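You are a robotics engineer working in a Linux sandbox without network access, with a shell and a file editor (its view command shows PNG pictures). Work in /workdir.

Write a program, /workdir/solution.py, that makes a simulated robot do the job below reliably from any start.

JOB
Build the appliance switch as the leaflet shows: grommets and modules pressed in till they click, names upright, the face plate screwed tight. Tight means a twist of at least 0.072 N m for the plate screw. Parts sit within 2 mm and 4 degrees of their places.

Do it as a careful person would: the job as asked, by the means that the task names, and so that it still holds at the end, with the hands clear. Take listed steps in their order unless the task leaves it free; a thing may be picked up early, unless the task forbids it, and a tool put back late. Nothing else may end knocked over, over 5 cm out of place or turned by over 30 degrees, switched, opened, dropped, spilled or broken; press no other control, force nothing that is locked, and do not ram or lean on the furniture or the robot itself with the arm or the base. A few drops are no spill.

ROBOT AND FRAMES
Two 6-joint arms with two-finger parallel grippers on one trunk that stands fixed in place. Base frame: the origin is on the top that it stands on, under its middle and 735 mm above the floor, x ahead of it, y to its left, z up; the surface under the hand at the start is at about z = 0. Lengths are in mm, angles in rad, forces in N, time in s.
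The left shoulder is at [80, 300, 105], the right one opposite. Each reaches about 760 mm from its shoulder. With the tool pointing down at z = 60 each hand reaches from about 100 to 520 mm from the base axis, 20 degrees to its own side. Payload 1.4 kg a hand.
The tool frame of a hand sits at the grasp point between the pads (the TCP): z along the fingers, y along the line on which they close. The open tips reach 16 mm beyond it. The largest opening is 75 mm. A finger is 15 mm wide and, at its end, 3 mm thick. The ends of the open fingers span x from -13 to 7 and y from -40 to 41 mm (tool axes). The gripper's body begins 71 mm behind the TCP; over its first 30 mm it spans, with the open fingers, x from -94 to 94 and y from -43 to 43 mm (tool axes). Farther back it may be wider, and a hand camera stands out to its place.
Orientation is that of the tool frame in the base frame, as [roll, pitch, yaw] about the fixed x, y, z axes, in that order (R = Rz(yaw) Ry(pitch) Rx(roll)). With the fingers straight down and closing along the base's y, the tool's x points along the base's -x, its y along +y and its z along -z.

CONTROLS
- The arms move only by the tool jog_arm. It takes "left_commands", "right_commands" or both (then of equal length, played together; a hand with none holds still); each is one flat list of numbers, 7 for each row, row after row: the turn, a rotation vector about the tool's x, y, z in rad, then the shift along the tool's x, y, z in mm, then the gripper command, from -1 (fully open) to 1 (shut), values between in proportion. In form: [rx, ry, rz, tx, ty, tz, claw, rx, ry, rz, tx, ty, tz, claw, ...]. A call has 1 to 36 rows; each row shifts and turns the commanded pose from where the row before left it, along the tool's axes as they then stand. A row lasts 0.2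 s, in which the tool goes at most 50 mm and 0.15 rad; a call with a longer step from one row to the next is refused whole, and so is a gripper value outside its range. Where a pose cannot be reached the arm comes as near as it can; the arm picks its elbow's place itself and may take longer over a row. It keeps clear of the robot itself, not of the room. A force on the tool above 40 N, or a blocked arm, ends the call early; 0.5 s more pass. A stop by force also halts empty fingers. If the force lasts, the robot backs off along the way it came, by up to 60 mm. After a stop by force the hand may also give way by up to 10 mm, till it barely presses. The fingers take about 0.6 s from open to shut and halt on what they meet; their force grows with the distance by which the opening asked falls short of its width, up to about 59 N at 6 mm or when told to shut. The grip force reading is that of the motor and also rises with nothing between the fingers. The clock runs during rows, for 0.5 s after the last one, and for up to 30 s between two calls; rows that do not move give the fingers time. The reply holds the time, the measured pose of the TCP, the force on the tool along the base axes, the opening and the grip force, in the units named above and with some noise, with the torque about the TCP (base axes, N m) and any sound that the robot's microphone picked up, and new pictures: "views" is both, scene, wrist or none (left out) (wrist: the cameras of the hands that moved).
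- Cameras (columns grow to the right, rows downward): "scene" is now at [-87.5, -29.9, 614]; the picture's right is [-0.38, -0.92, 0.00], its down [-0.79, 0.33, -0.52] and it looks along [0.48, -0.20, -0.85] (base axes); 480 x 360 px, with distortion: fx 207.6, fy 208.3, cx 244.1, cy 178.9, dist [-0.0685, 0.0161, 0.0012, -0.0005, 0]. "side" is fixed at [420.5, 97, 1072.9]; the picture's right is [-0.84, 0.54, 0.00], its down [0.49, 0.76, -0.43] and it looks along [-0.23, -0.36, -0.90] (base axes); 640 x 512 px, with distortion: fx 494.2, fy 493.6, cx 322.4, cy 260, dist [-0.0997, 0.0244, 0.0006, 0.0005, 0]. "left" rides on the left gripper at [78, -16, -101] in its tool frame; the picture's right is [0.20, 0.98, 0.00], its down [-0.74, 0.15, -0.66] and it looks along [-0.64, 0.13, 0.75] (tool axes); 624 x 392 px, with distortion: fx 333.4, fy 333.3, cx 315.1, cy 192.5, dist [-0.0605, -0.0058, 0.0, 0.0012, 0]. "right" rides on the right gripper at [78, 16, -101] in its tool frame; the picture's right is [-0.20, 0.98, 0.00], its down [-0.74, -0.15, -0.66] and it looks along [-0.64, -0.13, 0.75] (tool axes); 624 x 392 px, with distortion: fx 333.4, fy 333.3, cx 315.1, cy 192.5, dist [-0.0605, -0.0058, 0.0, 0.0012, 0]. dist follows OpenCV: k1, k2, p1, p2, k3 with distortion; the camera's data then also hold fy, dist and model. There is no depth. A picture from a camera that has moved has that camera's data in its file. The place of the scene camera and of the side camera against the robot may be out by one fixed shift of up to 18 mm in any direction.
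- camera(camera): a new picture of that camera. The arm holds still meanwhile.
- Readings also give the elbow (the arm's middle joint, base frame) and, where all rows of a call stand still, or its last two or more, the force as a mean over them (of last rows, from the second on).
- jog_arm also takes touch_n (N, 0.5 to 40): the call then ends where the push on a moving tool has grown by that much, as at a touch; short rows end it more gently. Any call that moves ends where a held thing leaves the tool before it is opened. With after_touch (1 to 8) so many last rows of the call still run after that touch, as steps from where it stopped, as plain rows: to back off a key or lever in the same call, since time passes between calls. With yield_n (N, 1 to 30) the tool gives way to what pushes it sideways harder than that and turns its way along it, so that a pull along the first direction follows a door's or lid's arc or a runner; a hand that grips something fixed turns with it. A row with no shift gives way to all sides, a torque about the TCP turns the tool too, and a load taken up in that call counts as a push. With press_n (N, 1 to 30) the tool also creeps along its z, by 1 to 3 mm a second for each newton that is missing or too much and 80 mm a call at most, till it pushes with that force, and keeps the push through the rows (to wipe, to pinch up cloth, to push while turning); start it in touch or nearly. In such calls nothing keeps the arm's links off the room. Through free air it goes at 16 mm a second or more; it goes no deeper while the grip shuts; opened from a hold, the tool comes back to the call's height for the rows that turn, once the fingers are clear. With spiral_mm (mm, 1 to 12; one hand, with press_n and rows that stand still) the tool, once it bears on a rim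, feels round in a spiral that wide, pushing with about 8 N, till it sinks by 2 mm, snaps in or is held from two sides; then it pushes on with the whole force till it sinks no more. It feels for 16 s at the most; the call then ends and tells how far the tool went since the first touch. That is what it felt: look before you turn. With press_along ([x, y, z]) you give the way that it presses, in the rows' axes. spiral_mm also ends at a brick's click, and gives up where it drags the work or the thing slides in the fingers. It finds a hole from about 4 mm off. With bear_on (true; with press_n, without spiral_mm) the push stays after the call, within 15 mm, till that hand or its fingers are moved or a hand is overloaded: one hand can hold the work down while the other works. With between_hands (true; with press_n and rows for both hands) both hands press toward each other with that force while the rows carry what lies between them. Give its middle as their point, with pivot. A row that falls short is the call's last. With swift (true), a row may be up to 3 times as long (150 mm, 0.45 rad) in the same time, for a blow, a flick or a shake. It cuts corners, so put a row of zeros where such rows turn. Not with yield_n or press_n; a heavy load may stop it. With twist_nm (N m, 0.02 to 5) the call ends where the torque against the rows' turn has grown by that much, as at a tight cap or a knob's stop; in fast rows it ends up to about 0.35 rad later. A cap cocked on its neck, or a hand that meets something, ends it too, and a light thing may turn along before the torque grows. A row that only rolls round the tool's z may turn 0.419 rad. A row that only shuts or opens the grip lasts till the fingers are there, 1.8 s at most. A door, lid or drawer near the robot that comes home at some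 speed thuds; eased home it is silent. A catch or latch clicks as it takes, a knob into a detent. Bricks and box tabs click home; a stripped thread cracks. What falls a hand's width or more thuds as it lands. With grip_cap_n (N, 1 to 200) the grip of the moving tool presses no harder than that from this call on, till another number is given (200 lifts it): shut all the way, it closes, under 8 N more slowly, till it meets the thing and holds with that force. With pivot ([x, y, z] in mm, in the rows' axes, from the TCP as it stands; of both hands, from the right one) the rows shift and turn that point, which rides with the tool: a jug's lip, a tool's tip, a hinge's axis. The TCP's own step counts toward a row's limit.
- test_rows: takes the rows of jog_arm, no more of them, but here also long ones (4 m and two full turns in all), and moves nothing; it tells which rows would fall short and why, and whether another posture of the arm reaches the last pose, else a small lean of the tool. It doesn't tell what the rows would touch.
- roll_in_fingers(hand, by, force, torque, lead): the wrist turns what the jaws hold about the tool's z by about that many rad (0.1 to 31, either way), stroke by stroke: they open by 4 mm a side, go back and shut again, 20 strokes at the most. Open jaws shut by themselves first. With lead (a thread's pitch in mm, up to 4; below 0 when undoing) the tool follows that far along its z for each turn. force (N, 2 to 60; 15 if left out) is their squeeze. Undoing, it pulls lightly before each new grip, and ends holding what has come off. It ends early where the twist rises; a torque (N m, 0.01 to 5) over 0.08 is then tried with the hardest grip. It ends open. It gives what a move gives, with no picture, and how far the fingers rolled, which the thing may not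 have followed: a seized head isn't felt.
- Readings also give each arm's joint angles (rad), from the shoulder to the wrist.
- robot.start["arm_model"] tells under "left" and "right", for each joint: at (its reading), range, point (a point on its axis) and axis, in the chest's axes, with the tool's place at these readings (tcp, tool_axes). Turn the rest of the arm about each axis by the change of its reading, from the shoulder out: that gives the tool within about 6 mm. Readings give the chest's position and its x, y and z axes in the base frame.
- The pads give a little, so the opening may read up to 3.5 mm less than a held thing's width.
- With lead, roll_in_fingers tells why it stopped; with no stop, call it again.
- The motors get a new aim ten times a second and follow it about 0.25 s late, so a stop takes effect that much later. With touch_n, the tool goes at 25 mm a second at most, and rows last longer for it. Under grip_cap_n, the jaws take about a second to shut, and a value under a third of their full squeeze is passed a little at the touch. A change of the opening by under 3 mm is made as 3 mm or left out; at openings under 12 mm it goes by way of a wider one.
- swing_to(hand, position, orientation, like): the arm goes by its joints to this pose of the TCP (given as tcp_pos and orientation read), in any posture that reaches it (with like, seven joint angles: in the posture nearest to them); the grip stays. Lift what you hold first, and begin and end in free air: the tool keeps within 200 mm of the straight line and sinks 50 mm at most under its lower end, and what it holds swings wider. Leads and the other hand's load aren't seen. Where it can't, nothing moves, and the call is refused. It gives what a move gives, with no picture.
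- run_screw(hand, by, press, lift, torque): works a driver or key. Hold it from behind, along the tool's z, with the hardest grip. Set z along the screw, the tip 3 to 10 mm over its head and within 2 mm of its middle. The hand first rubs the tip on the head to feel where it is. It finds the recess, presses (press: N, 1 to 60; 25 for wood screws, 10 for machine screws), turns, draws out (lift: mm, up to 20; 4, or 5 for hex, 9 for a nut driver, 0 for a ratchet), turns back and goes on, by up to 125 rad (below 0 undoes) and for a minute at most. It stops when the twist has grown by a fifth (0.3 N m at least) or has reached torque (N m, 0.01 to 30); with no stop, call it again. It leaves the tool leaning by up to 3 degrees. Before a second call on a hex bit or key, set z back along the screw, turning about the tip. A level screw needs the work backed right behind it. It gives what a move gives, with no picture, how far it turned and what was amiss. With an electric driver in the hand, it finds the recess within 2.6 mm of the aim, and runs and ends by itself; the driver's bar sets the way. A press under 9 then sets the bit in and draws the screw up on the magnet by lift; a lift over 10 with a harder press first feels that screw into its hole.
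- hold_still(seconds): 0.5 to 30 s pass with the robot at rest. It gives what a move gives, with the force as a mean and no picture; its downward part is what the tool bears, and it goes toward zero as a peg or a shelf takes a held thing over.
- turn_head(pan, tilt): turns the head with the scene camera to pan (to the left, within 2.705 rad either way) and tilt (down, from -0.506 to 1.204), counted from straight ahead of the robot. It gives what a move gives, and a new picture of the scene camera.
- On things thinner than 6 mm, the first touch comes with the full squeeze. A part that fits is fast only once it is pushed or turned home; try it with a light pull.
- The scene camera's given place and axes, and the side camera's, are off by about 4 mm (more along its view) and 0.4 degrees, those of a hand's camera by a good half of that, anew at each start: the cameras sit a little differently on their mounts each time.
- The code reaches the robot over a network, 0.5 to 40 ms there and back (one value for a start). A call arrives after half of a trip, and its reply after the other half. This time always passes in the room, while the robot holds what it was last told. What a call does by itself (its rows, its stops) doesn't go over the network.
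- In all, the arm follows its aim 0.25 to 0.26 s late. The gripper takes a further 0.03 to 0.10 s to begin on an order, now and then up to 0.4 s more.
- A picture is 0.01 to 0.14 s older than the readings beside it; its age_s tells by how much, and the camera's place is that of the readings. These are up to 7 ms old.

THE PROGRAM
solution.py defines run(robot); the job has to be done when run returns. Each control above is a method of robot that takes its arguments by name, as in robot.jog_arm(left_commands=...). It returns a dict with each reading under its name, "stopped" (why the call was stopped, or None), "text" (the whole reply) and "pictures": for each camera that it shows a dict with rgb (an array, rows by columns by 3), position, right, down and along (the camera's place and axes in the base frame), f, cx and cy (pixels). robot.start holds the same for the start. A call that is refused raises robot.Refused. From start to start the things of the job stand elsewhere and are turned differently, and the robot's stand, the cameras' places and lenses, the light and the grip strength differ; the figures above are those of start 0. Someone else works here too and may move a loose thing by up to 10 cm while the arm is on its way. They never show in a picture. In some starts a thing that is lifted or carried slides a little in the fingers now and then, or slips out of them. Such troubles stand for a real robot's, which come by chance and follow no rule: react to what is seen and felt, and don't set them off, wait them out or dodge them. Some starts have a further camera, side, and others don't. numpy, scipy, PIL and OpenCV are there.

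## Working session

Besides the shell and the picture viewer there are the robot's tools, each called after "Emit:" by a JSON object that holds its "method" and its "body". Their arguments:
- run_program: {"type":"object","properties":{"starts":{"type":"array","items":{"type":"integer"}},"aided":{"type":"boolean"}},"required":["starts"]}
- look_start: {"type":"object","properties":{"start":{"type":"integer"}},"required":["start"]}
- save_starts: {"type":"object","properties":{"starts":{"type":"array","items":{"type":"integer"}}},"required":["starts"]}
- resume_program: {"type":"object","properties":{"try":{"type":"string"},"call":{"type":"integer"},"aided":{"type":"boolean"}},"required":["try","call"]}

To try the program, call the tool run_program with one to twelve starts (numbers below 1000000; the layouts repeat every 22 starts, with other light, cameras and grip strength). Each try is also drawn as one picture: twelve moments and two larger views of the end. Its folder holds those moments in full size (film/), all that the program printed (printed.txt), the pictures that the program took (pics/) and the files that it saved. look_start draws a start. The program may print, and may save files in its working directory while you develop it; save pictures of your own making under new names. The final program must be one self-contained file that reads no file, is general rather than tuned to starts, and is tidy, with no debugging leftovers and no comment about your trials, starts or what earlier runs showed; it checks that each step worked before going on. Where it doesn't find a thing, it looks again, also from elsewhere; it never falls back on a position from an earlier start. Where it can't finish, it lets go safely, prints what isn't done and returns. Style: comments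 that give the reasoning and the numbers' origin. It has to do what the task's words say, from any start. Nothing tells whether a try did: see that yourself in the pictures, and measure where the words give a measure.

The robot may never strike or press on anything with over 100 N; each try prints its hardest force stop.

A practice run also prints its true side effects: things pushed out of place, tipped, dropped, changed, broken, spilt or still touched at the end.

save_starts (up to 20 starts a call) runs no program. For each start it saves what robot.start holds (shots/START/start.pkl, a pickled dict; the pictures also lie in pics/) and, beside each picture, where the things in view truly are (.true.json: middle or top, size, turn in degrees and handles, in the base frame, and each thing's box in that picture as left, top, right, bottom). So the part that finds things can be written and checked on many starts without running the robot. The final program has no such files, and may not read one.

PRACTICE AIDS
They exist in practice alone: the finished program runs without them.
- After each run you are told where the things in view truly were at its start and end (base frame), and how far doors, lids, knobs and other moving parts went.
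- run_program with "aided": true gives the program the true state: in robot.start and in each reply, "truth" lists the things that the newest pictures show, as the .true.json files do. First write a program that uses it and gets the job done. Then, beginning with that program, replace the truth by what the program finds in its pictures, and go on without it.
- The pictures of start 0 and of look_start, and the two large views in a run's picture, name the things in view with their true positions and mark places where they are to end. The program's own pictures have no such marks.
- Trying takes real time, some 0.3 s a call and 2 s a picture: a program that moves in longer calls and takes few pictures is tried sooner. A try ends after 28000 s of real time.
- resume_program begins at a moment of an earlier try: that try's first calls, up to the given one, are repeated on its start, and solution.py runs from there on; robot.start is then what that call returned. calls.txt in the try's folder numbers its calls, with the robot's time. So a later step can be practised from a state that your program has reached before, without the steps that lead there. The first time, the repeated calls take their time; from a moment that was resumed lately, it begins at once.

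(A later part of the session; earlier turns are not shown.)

```bash
cd /workdir; ls runs/004_start0 runs/004_start0/pics; cut -c1-400 runs/004_start0/printed.txt; cat runs/004_start0/calls.txt | cut -c1-200
```

```text
runs/004_start0:
calls.txt
film
film.png
pics
printed.txt
solution.py

runs/004_start0/pics:
000_left.json
000_left.png
000_right.json
000_right.png
000_scene.json
000_scene.png
000_side.json
000_side.png
001_right.json
001_right.png
001_scene.json
001_scene.png
002_right.json
002_right.png
002_scene.json
002_scene.png
003_right.json
003_right.png
004_right.json
004_right.png
005_right.json
005_right.png
006_right.json
006_right.png
008_right.json
008_right.png
009_right.json
009_right.png
010_right.json
010_right.png
011_right.json
011_right.png
[('grid yoke', [147.0, -56.0, 22.0]), ('grid yoke', [224.0, -70.0, 22.0]), ('face plate', [349.0, -92.0, 22.0]), ('cable grommet', [335.0, -464.0, 8.0]), ('cable grommet', [274.0, -518.0, 8.0]), ('oven switch module', [326.0, -525.0, 17.0]), ('hob switch module', [182.0, -574.0, 17.0]), ('hood switch module', [322.0, -610.0, 17.0]), ('boiling tap switch module', [181.0, -350.0, 17.0]), ('fridge sw
go [ 250. -500.  220.] -> [ 223.8 -562.3  166.8] [ 0.1  0.1 -0.2] None [-0.7, -1.2, -1.9] [-0.901, 0.258, 0.0, 1.367, 1.52, 1.571, -0.897]
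time: 1.4
left_tcp_pos: [392.5, 294.5, 118.7]
left_orientation: [-3.133, -0.028, -3.14]
left_ft_force: [0.1, -0.5, -0.1]
left_torque: [0.0, 0.01, 0.01]
left_opening: 75.0
left_grip_force: 0.2
left_joint angles: [0.01, 0.436, 0.0, 1.321, 1.412, 1.56, 0.012]
left_elbow: [191.0, 299.0, 344.0]
right_tcp_pos: [223.8, -562.3, 166.8]
right_orientation: [3.14, -0.001, 3.138]
right_ft_force: [-0.7, -1.2, -1.9]
right_torque: [-0.05, -0.05, 0.03]
right_opening: 75.0
right_grip_force: 0.0
right_joint angles: [-0.901, 0.258, 0.0, 1.367, 1.52, 1.571, -0.897]
right_elbow: [114.1, -369.0, 360.1]
right hand out of reach, approached as far as the arm can: row 4 (row 4: joint 4 at its end (1 is at the shoulder); short by 21.0 mm and 0.0 rad)
right joints allow a turn about the tool's z of: [0.175, -1.047]
chest position: [0.0, 0.0, 104.9]
chest axes: [[1.0, 0.0, 0.0], [0.0, 1.0, 0.0], [0.0, 0.0, 1.0]]
head pan, tilt: [-0.391, 1.021]
dict_keys(['stopped', 'text', 'time', 'left_tcp_pos', 'left_orientation', 'left_ft_force', 'left_torque', 'left_opening', 'left_grip_force', 'left_joint angles', 'left_elbow', 'right_tcp_pos', 'right_orientation', 'right_ft_force', 'right_torque', 'right_opening', 'right_grip_force', 'right_joint angles', 'right_elbow', 'right hand out of reach, approached as far as the arm can', "right joints all
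go [ 350. -300.  220.] -> [ 243.6 -528.   176.1] [-0.8 -0.9 -0.1] None [5.0, -5.1, 3.9] [-0.787, 0.194, 0.0, 1.405, 1.522, 1.571, -0.784]
go [ 420. -300.  220.] -> [ 411.4 -295.2  219.3] [0.7 0.7 0.3] None [-8.3, -1.6, -6.8] [0.009, 0.29, 0.0, 1.096, 1.468, 1.56, 0.007]
go [ 480. -200.  250.] -> [ 434.6 -267.   227.7] [ 0.  -0.6  0. ] None [5.3, 0.6, 4.4] [0.089, 0.405, 0.0, 0.899, 1.527, 1.599, 0.086]
go [ 480. -300.  250.] -> [ 435.6 -267.6  228. ] [ 0.1 -0.6 -0.1] None [-5.4, -0.8, -4.4] [0.087, 0.408, 0.0, 0.894, 1.529, 1.595, 0.084]
go [ 480. -420.  250.] -> [ 441.5 -291.6  227.5] [-0.4 -0.9 -0.3] None [-5.2, 1.3, -4.4] [0.026, 0.426, 0.0, 0.869, 1.529, 1.587, 0.026]
go [ 460. -420.  140.] -> [ 460.8 -420.8  145.4] [-0.4  0.  -0.1] None [-6.9, 2.6, -1.6] [-0.295, 0.483, 0.0, 1.131, 1.236, 1.492, -0.283]
go [ 460. -300.  140.] -> [ 460.7 -301.8  131.4] [0.9 1.4 0.5] None [10.1, -1.5, 4.3] [-0.01, 0.417, 0.0, 1.283, 1.166, 1.552, -0.014]
go [ 460. -200.  140.] -> [ 459.8 -197.   148.3] [ 0.4 -2.   0.1] None [-0.3, -1.0, -1.4] [0.258, 0.421, 0.0, 1.215, 1.18, 1.648, 0.243]
go [ 350. -300.  110.] -> [ 355.  -302.8  106.3] [-1.2  0.8 -0.2] None [-0.7, 1.4, -0.7] [0.002, 0.271, 0.0, 1.593, 1.292, 1.592, 0.005]
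time: 13.9
left_tcp_pos: [392.5, 294.5, 118.7]
left_orientation: [-3.133, -0.028, -3.14]
left_ft_force: [-0.8, -0.3, 0.5]
left_torque: [0.0, 0.02, 0.0]
left_opening: 75.0
left_grip_force: 0.2
left_joint angles: [0.01, 0.436, 0.0, 1.321, 1.412, 1.56, 0.012]
left_elbow: [191.0, 299.0, 344.0]
right_tcp_pos: [355.0, -302.8, 106.3]
right_orientation: [-3.121, -0.014, 3.138]
right_ft_force: [-0.7, 1.4, -0.7]
right_torque: [-0.08, -0.13, -0.07]
right_opening: 75.0
right_grip_force: 0.1
right_joint angles: [0.002, 0.271, 0.0, 1.593, 1.292, 1.592, 0.005]
right_elbow: [151.0, -300.2, 359.0]
right joints allow a turn about the tool's z of: [2.094, -2.094]
chest position: [0.0, 0.0, 104.9]
chest axes: [[1.0, 0.0, 0.0], [0.0, 1.0, 0.0], [0.0, 0.0, 1.0]]
head pan, tilt: [-0.391, 1.021]
[{'name': 'grid yoke', 'centre': [147.0, -56.0, 22.0], 'size': [131.0, 48.0, 8.0], 'yaw': -100.0, 'tilt': 0, 'foot_top_z': [18.0, 26.0]}, {'name': 'grid yoke', 'centre': [224.0, -70.0, 22.0], 'size': [131.0, 48.0, 8.0], 'yaw': -100.0, 'tilt': 0, 'foot_top_z': [18.0, 26.0]}, {'name': 'face plate', 'centre': [349.0, -92.0, 22.0], 'size': [146.0, 146.0, 8.0], 'yaw': -100.0, 'tilt': 0, 'foot_top_z': [
1 1.4 s jog_arm
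2 2.3 s jog_arm
3 4.8 s jog_arm
4 5.8 s jog_arm
5 6.5 s jog_arm
6 7.4 s jog_arm
7 9.3 s jog_arm
8 10.8 s jog_arm
9 12.2 s jog_arm
10 13.9 s jog_arm
```

```bash
cd /workdir; cat > mont.py <<'E'
import sys,cv2,numpy as np
# mont.py out cols scale files...
out,cols,sc=sys.argv[1],int(sys.argv[2]),float(sys.argv[3])
ims=[]
for f in sys.argv[4:]:
    im=cv2.imread(f); im=cv2.resize(im,None,fx=sc,fy=sc,interpolation=cv2.INTER_CUBIC if sc>=1 else cv2.INTER_AREA)
    cv2.putText(im,f.split('/')[-1][:-4],(4,16),0,0.55,(0,0,255),2); ims.append(im)
h=max(i.shape[0] for i in ims); w=max(i.shape[1] for i in ims)
ims=[cv2.copyMakeBorder(i,0,h-i.shape[0],0,w-i.shape[1],0) for i in ims]
while len(ims)%cols: ims.append(np.zeros((h,w,3),np.uint8))
cv2.imwrite(out,np.vstack([np.hstack(ims[r:r+cols]) for r in range(0,len(ims),cols)]))
E
python3 mont.py v/a.png 3 1 runs/004_start0/pics/{003,004,006,008,009,010,011,001,002}_right.png
```

```text
(no output)
```

View /workdir/v/a.png

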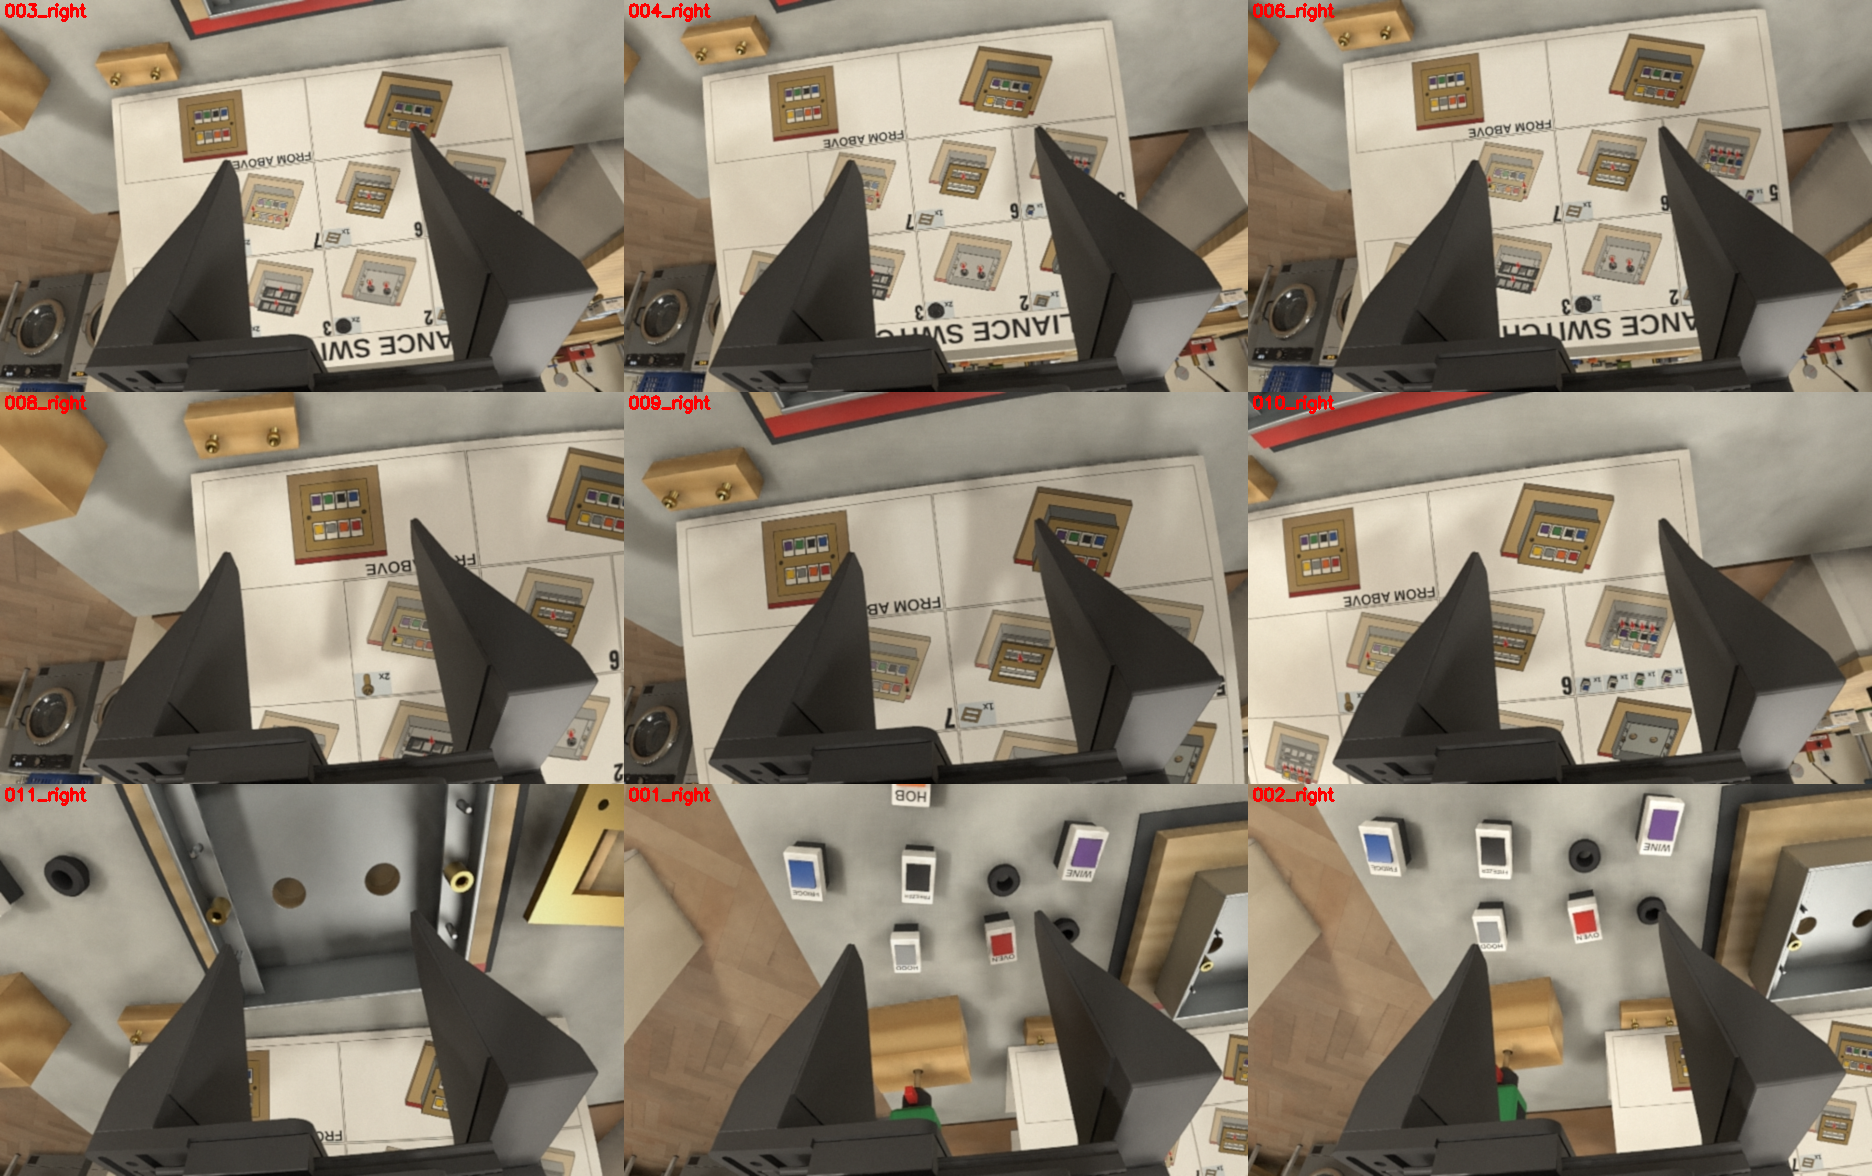

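```bash
cd /workdir; python3 -c "
import cv2,numpy as np
a=cv2.imread('runs/004_start0/pics/004_right.png')[::-1,::-1]
b=cv2.imread('runs/004_start0/pics/008_right.png')[::-1,::-1]
c=cv2.imread('runs/004_start0/pics/010_right.png')[::-1,::-1]
d=cv2.imread('runs/004_start0/pics/009_right.png')[::-1,::-1]
f=lambda im,s:cv2.resize(np.ascontiguousarray(im),None,fx=s,fy=s,interpolation=cv2.INTER_CUBIC)
cv2.imwrite('v/a.png',np.vstack([np.hstack([f(a[30:390,110:560],2),f(b[30:390,0:450],2)]),np.hstack([f(c[0:360,170:620],2),f(d[0:360,100:550],2)])]))
ims=[]
for s in range(22):
    im=cv2.imread(f'shots/{s}/pics/000_side.png'); im=cv2.resize(im,(480,384),interpolation=cv2.INTER_AREA); cv2.putText(im,str(s),(5,25),0,0.9,(0,0,255),2); ims.append(im)
cv2.imwrite('v/b.png',np.vstack([np.hstack(ims[r*4+1:r*4+5]) for r in range(3)]))
"
```

```text
(no output)
```

View /workdir/v/a.png

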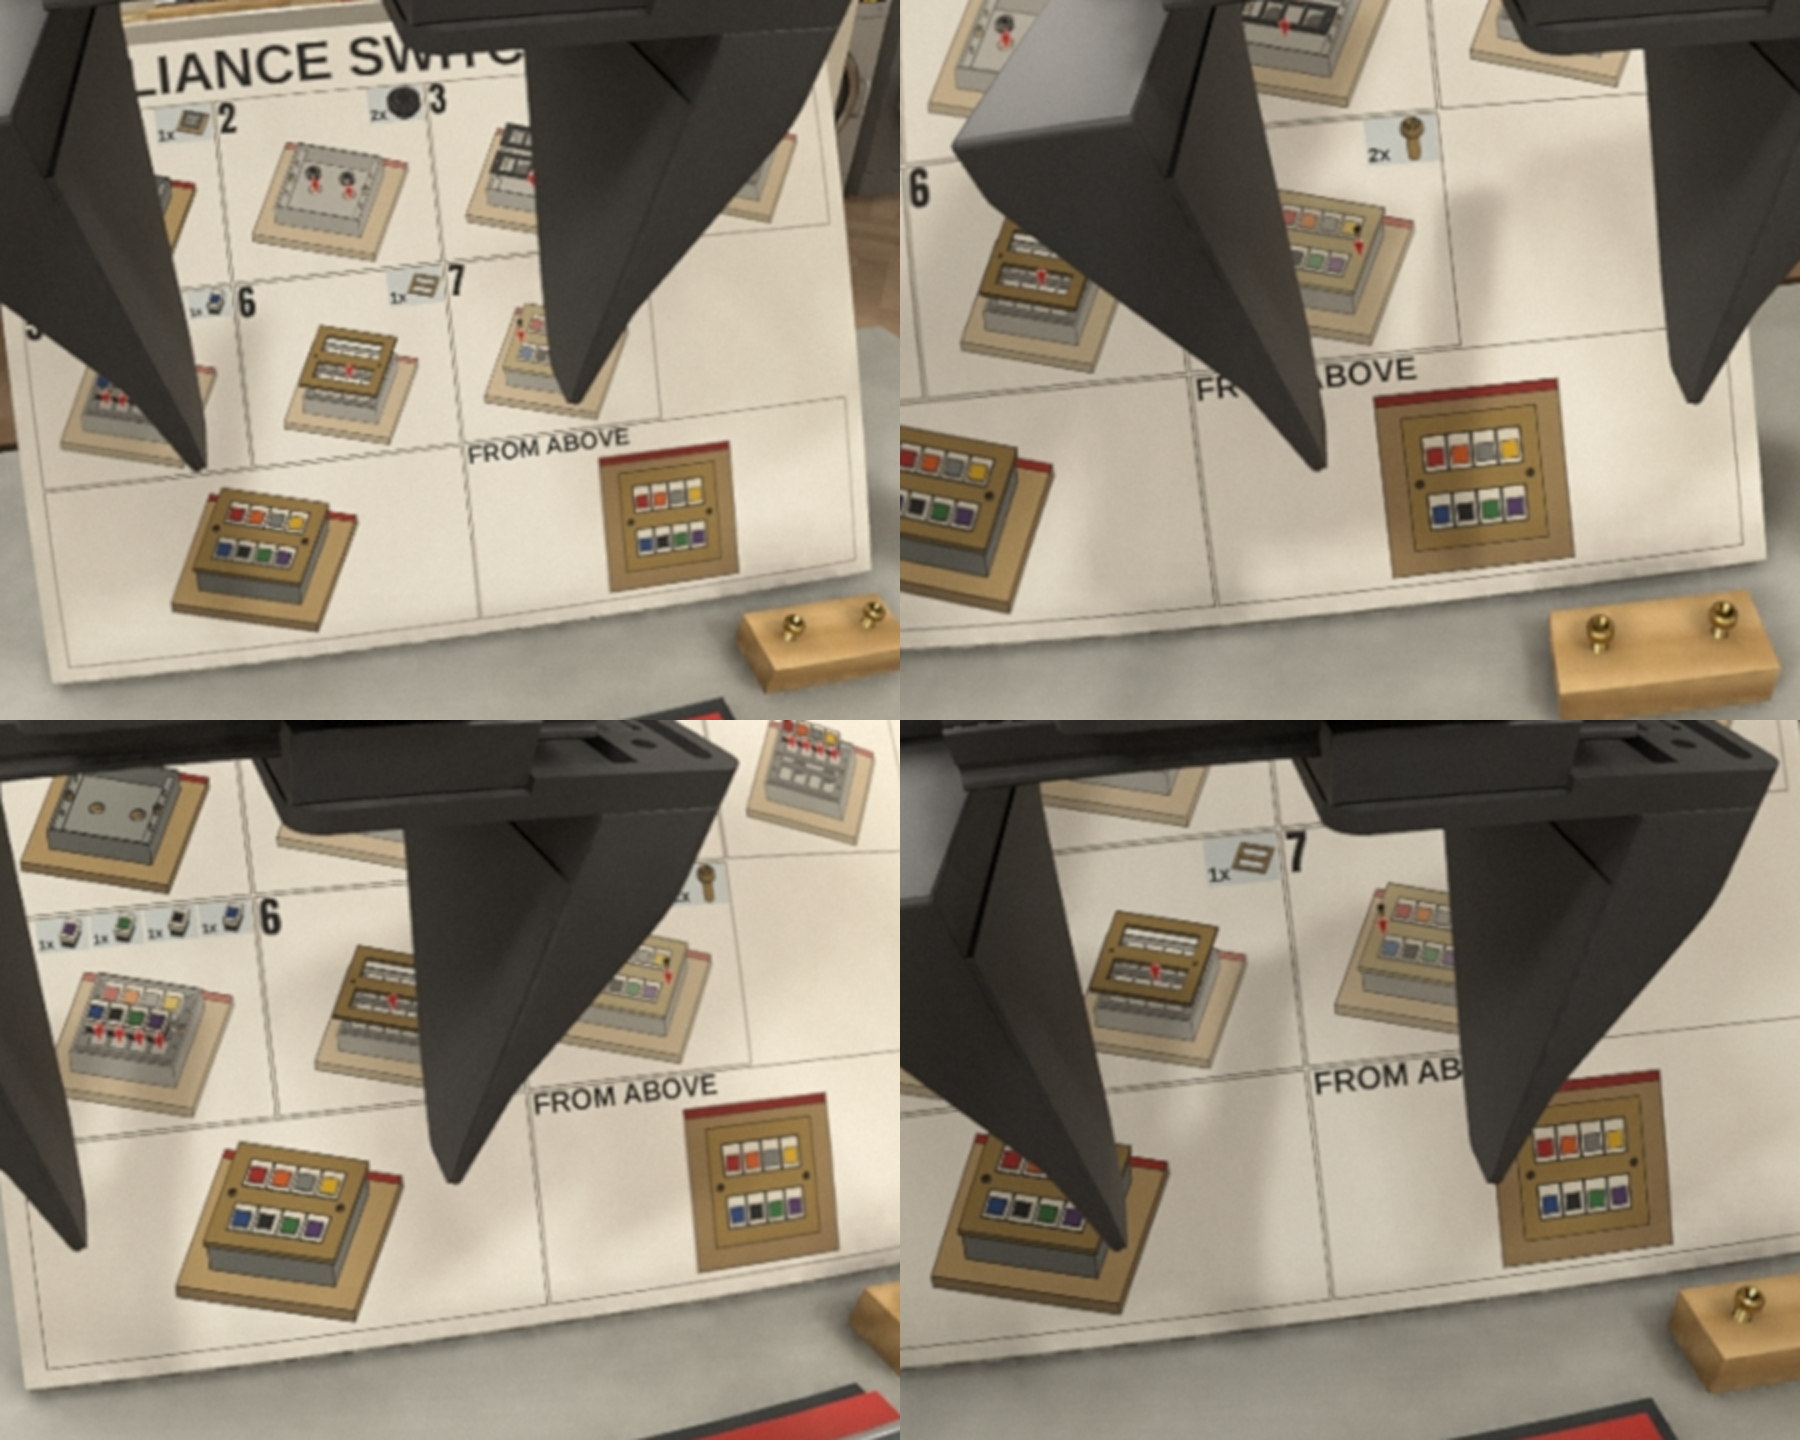

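```bash
cd /workdir; cat > kin.py <<'E'
import numpy as np
from scipy.spatial.transform import Rotation as Rot
class Kin:
    def __init__(s,start,hand='right'):
        m=start['arm_model'][hand]; k=[0,1,3,4,5,6]
        s.at=np.array(m['at'])[k]; s.rng=np.array(m['range'])[k]
        c=np.array(start['chest position'])
        s.pt=np.array(m['point'])[k]+c; s.ax=np.array(m['axis'])[k]; s.ax/=np.linalg.norm(s.ax,axis=1)[:,None]
        s.p0=np.array(m['tcp'])+c; s.R0=Rot.from_matrix(np.array(m['tool_axes']).T).as_matrix()
    def fk(s,q,jac=False):
        R=np.eye(3);t=np.zeros(3);A=[];P=[]
        for i in range(6):
            A.append(R@s.ax[i]);P.append(R@s.pt[i]+t)
            Ri=Rot.from_rotvec(s.ax[i]*(q[i]-s.at[i])).as_matrix()
            t=t+R@(s.pt[i]-Ri@s.pt[i]);R=R@Ri
        p=R@s.p0+t;Rt=R@s.R0
        if not jac: return p,Rt
        A=np.array(A);P=np.array(P)
        return p,Rt,np.vstack([np.cross(A,p-P).T,A.T])
    def ik(s,p,R,q=None):
        q=s.at.copy() if q is None else np.array(q,float)
        for i in range(60):
            pp,RR,J=s.fk(q,True)
            e=np.r_[p-pp,Rot.from_matrix(R@RR.T).as_rotvec()]
            d=np.linalg.solve(J,e); d*=min(1,0.3/max(1e-9,abs(d).max())); q=q+d
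            if abs(d).max()<1e-6:break
        return q
    def margin(s,q): return min((q-s.rng[:,0]).min(),(s.rng[:,1]-q).min())
E
cat > ex_lib.py <<'E'
import json,pickle
DOWN=np.diag([-1.,1,-1])
Rx=lambda t:Rot.from_euler('x',t,degrees=True).as_matrix()
Ry=lambda t:Rot.from_euler('y',t,degrees=True).as_matrix()
Rz=lambda t:Rot.from_euler('z',t,degrees=True).as_matrix()
np.set_printoptions(suppress=True,precision=2,linewidth=200)
LOG=[]
class A:
    def __init__(s,robot,hand='right'):
        s.r=robot; s.last=robot.start; s.claw=-1; s.h=hand; s.k=Kin(robot.start,hand) if 'arm_model' in robot.start else None
        s.cp,s.cR=s.pose()
    def pose(s):
        return np.array(s.last[s.h+'_tcp_pos']), Rot.from_euler('xyz',s.last[s.h+'_orientation']).as_matrix()
    def q(s): return np.array(s.last[s.h+'_joint angles'])[[0,1,3,4,5,6]]
    def rows(s,p,R,step=30):
        p=np.array(p,float);p0,R0=s.cp,s.cR
        rv=Rot.from_matrix(R0.T@R).as_rotvec()
        n=int(max(1,np.ceil(np.linalg.norm(p-p0)/step),np.ceil(np.linalg.norm(rv)/0.13)))
        rows=[];Rk=R0
        for i in range(n):
            rows+=list(rv/n)+list(Rk.T@(p-p0)/n)+[s.claw]
            Rk=Rk@Rot.from_rotvec(rv/n).as_matrix()
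        s.cp,s.cR=p,R
        return [float(x) for x in rows]
    def send(s,rows,views='none',tag='',**kw):
        s.last=s.r.jog_arm(**{s.h+'_commands':rows},views=views,**kw)
        q,Q=s.pose()
        qc=s.k.ik(s.cp,s.cR,s.q())
        print(tag,'cmd',s.cp,'err',q-s.cp,np.degrees(Rot.from_matrix(Q@s.cR.T).as_rotvec()).round(1),'dq',((s.q()-qc)*1000).round(0),s.last['stopped'],s.last[s.h+'_ft_force'],[ (k,v) for k,v in s.last.items() if 'reach' in k])
        d={k:v for k,v in s.last.items() if k not in('pictures',)}; d['cp']=s.cp; d['cR']=s.cR; d['tag']=tag; d['pics']={k:{a:b for a,b in v.items()} for k,v in s.last.get('pictures',{}).items()}
        LOG.append(d)
        return s.last
    def go(s,p,R,views='none',tag='',step=30,**kw):
        return s.send(s.rows(p,R,step),views,tag,**kw)
def save(): pickle.dump(LOG,open('log.pkl','wb'))
E
cat > ex1.py <<'E'
def run(robot):
    a=A(robot)
    a.go([220,-520,160],DOWN)
    a.go([290,-300,150],DOWN,'wrist')
    for d in ([2,0,0],[-2,0,0],[0,2,0],[0,-2,0],[0,0,-2],[0,0,2]):
        for i in range(10):
            a.go(a.cp+d,DOWN,'wrist' if i%3==0 else 'none',tag=str(d))
    for p,yaw in [([300,-300,110],0),([260,-300,110],0),([330,-300,100],0),([320,-250,120],-40),([350,-240,120],-80),([380,-260,120],-115),([320,-350,120],40),([350,-355,120],80),([380,-340,120],115),([300,-300,130],0)]:
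        a.go(p,Rz(yaw)@DOWN,'wrist',tag='box')
    for p,yaw in [([300,-100,130],0),([320,-90,80],0),([200,-70,100],0),([200,-70,60],0),([150,-60,100],0),([220,-110,70],80),([340,-140,80],80),([300,-200,140],0),([300,-440,120],0),([320,-464,60],0),([310,-525,70],0),([440,-465,80],0),([460,-465,65],0),([380,-520,130],-45)]:
        a.go(p,Rz(yaw)@DOWN,'wrist',tag='parts')
    a.go([300,-500,160],Rz(-40)@DOWN)
    a.go([340,-540,200],Rz(-40)@Ry(-40)@DOWN,'wrist',tag='driver')
    a.go([350,-560,140],Rz(-40)@Ry(-50)@DOWN,'wrist',tag='driver')
    a.go([340,-600,180],Rz(-20)@Ry(-50)@DOWN,'wrist',tag='driver')
    a.go([390,-510,180],Rz(-60)@Ry(-50)@DOWN,'wrist',tag='driver')
    save()
E
cat kin.py ex_lib.py ex1.py > solution.py
```

```text
(no output)
```

Emit:
{"method": "run_program", "body": {"starts": [0], "aided": true}}

```text
start 0: the program ran to its end; ended at 96 s after 91 calls; force stops 0; side effects: none; picture: runs/005_start0/film.png
truly, at the start (base frame, mm): grid yoke middle [147.0, -56.0, 22.0], turned -100.0 degrees; grid yoke middle [224.0, -70.0, 22.0], turned -100.0 degrees; face plate middle [349.0, -92.0, 22.0], turned -100.0 degrees; cable grommet middle [335.0, -464.0, 8.0], turned -77.0 degrees; cable grommet middle [274.0, -518.0, 8.0], turned -63.0 degrees; oven switch module middle [326.0, -525.0, 17.0], turned -88.0 degrees; hob switch module middle [182.0, -574.0, 17.0], turned -104.0 degrees; hood switch module middle [322.0, -610.0, 17.0], turned -99.0 degrees; boiling tap switch module middle [181.0, -350.0, 17.0], turned -89.0 degrees; fridge switch module middle [234.0, -668.0, 17.0], turned -106.0 degrees; freezer switch module middle [253.0, -584.0, 17.0], turned -104.0 degrees; dishwasher switch module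 middle [178.0, -419.0, 17.0], turned -100.0 degrees; wine cooler switch module middle [255.0, -462.0, 17.0], turned -103.0 degrees; leg socket middle [356.0, 243.0, 28.0], turned -90.0 degrees; levelling foot middle [465.0, 243.0, 21.0], turned -90.0 degrees; socket block middle [310.0, 243.0, 9.0], turned -90.0 degrees
truly, at the end (base frame, mm): grid yoke middle [147.0, -56.0, 22.0], turned -100.0 degrees; grid yoke middle [224.0, -70.0, 22.0], turned -100.0 degrees; face plate middle [349.0, -92.0, 22.0], turned -100.0 degrees; cable grommet middle [335.0, -464.0, 8.0], turned -77.0 degrees; cable grommet middle [274.0, -518.0, 8.0], turned -63.0 degrees; oven switch module middle [326.0, -525.0, 17.0], turned -88.0 degrees; hob switch module middle [182.0, -574.0, 17.0], turned -104.0 degrees; hood switch module middle [322.0, -610.0, 17.0], turned -99.0 degrees; boiling tap switch module middle [181.0, -350.0, 17.0], turned -89.0 degrees; fridge switch module middle [234.0, -668.0, 17.0], turned -106.0 degrees; freezer switch module middle [253.0, -584.0, 17.0], turned -104.0 degrees; dishwasher switch module middle [178.0, -419.0, 17.0], turned -100.0 degrees; wine cooler switch module middle [255.0, -462.0, 17.0], turned -103.0 degrees; leg socket middle [356.0, 243.0, 28.0], turned -90.0 degrees; levelling foot middle [465.0, 243.0, 21.0], turned -90.0 degrees; electric cross screwdriver middle [441.0, -627.0, 159.0], turned -53.0 degrees
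truly, parts that move: way bar (green end pushed in: it drives in; red: o slides from -5 (shut) to 5 (open) mm: 5 at the start, 5 to 5 on the way, 5 at the end
5.1  1.6 -1.8] [ 0.  -0.1  0.4] dq [  5.  18. -11.  -9.   0.   0.] None [3.2, 0.6, 0.9] []
parts cmd [ 300. -100.  130.] err [ 1.1 -2.1  3.5] [ 0.8 -0.6 -0.1] dq [ -9. -15.   6.  -6.  -5.  -7.] None [-6.7, -5.0, -3.6] []
parts cmd [320. -90.  80.] err [-0.1 -0.8  8.8] [ 0.7 -0.4 -0.2] dq [ -4. -17. -12.  16.  -5.  -0.] None [0.4, 0.9, 2.5] []
parts cmd [200. -70. 100.] err [ 2.2  3.1 -1.5] [ 0.6  0.1 -0.2] dq [ -4.   8.  -3. -11.  -7.  -2.] None [4.8, 3.5, 1.5] []
parts cmd [200. -70.  60.] err [-1.5  0.5  3.8] [ 0.8 -0.  -0.1] dq [ -1. -15.   2.   2.  -9.   3.] None [0.3, 0.3, 3.6] []
parts cmd [150. -60. 100.] err [-1.8 -1.2 -3.8] [-0.1  0.6 -0.1] dq [ -2.   1.  14. -11.  -9.  -0.] None [1.0, -1.1, -3.2] []
parts cmd [ 220. -110.   70.] err [-2.5  0.7  0.8] [-0.   0.5 -0.2] dq [ 3.  2. -2.  7. -7.  7.] None [-2.6, -0.2, -0.6] []
parts cmd [ 340. -140.   80.] err [-2.   1.4 -1.2] [ 0.7 -0.5 -0.1] dq [  5. -16.  24. -22.  -4.   6.] None [-6.6, -4.4, -2.9] []
parts cmd [ 300. -200.  140.] err [ 4.   4.  -1.4] [ 0.1 -0.3  0.8] dq [  9.  16. -12.  -8.  -2.  -5.] None [6.9, 3.6, 2.2] []
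parts cmd [ 300. -440.  120.] err [-5.8  2.7  0.2] [-0.2  0.6  0.2] dq [  4. -17.  21.   3.   7.   1.] None [-5.4, 5.3, -1.6] []
parts cmd [ 320. -464.   60.] err [-0.5 -0.5  6.6] [-0.7 -0.3  0.1] dq [  3. -16.  -6.  10.   9.   1.] None [-1.2, 1.4, 1.6] []
parts cmd [ 310. -525.   70.] err [0.  0.4 2.6] [-1.  -0.4  0.1] dq [  5. -17.  15. -13.   9.   4.] None [-4.6, 4.5, -2.1] []
parts cmd [ 440. -465.   80.] err [-0.2 -2.4  2.9] [-0.7 -0.8  0.2] dq [ -3. -18.  16. -15.   7.  -6.] None [-11.6, 4.1, -3.8] []
parts cmd [ 460. -465.   65.] err [ 2.1 -3.   0.6] [-0.7 -0.8  0.2] dq [ -2.  -7.  10. -21.   7.  -5.] None [-6.2, 2.4, -0.5] []
parts cmd [ 380. -520.  130.] err [ -1.5   2.5 -10. ] [0.9 0.2 0.3] dq [  0. -10.  61. -38. -11.  -5.] None [-0.9, 0.0, -1.8] []
 cmd [ 300. -500.  160.] err [ 0.2  1.8 -2.5] [ 0.8  0.2 -0.1] dq [ 0.  5.  7.  0. -7.  2.] None [4.9, -3.0, 3.2] []
driver cmd [ 340. -540.  200.] err [0.2 1.1 0.2] [ 0.3  0.6 -0. ] dq [  5.   9. -16.  18.   5.   1.] None [4.7, -3.3, 3.5] []
driver cmd [ 350. -560.  140.] err [ 1.8 -0.8 -0.6] [ 0.4  0.7 -0.5] dq [  5.  16. -20.  19.  11.   5.] None [3.4, -2.0, 3.5] []
driver cmd [ 340. -600.  180.] err [1.4 1.3 3.9] [-0.5 -0.3 -0.7] dq [ 10. -12.   3.  -8.  16.  15.] None [-1.8, 6.5, -5.1] []
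driver cmd [ 390. -510.  180.] err [-0.1 -0.3  1. ] [-0.2 -0.7  0.3] dq [ -4. -11.  13. -17.  -6.  -5.] None [-0.3, -1.7, 0.0] []
```

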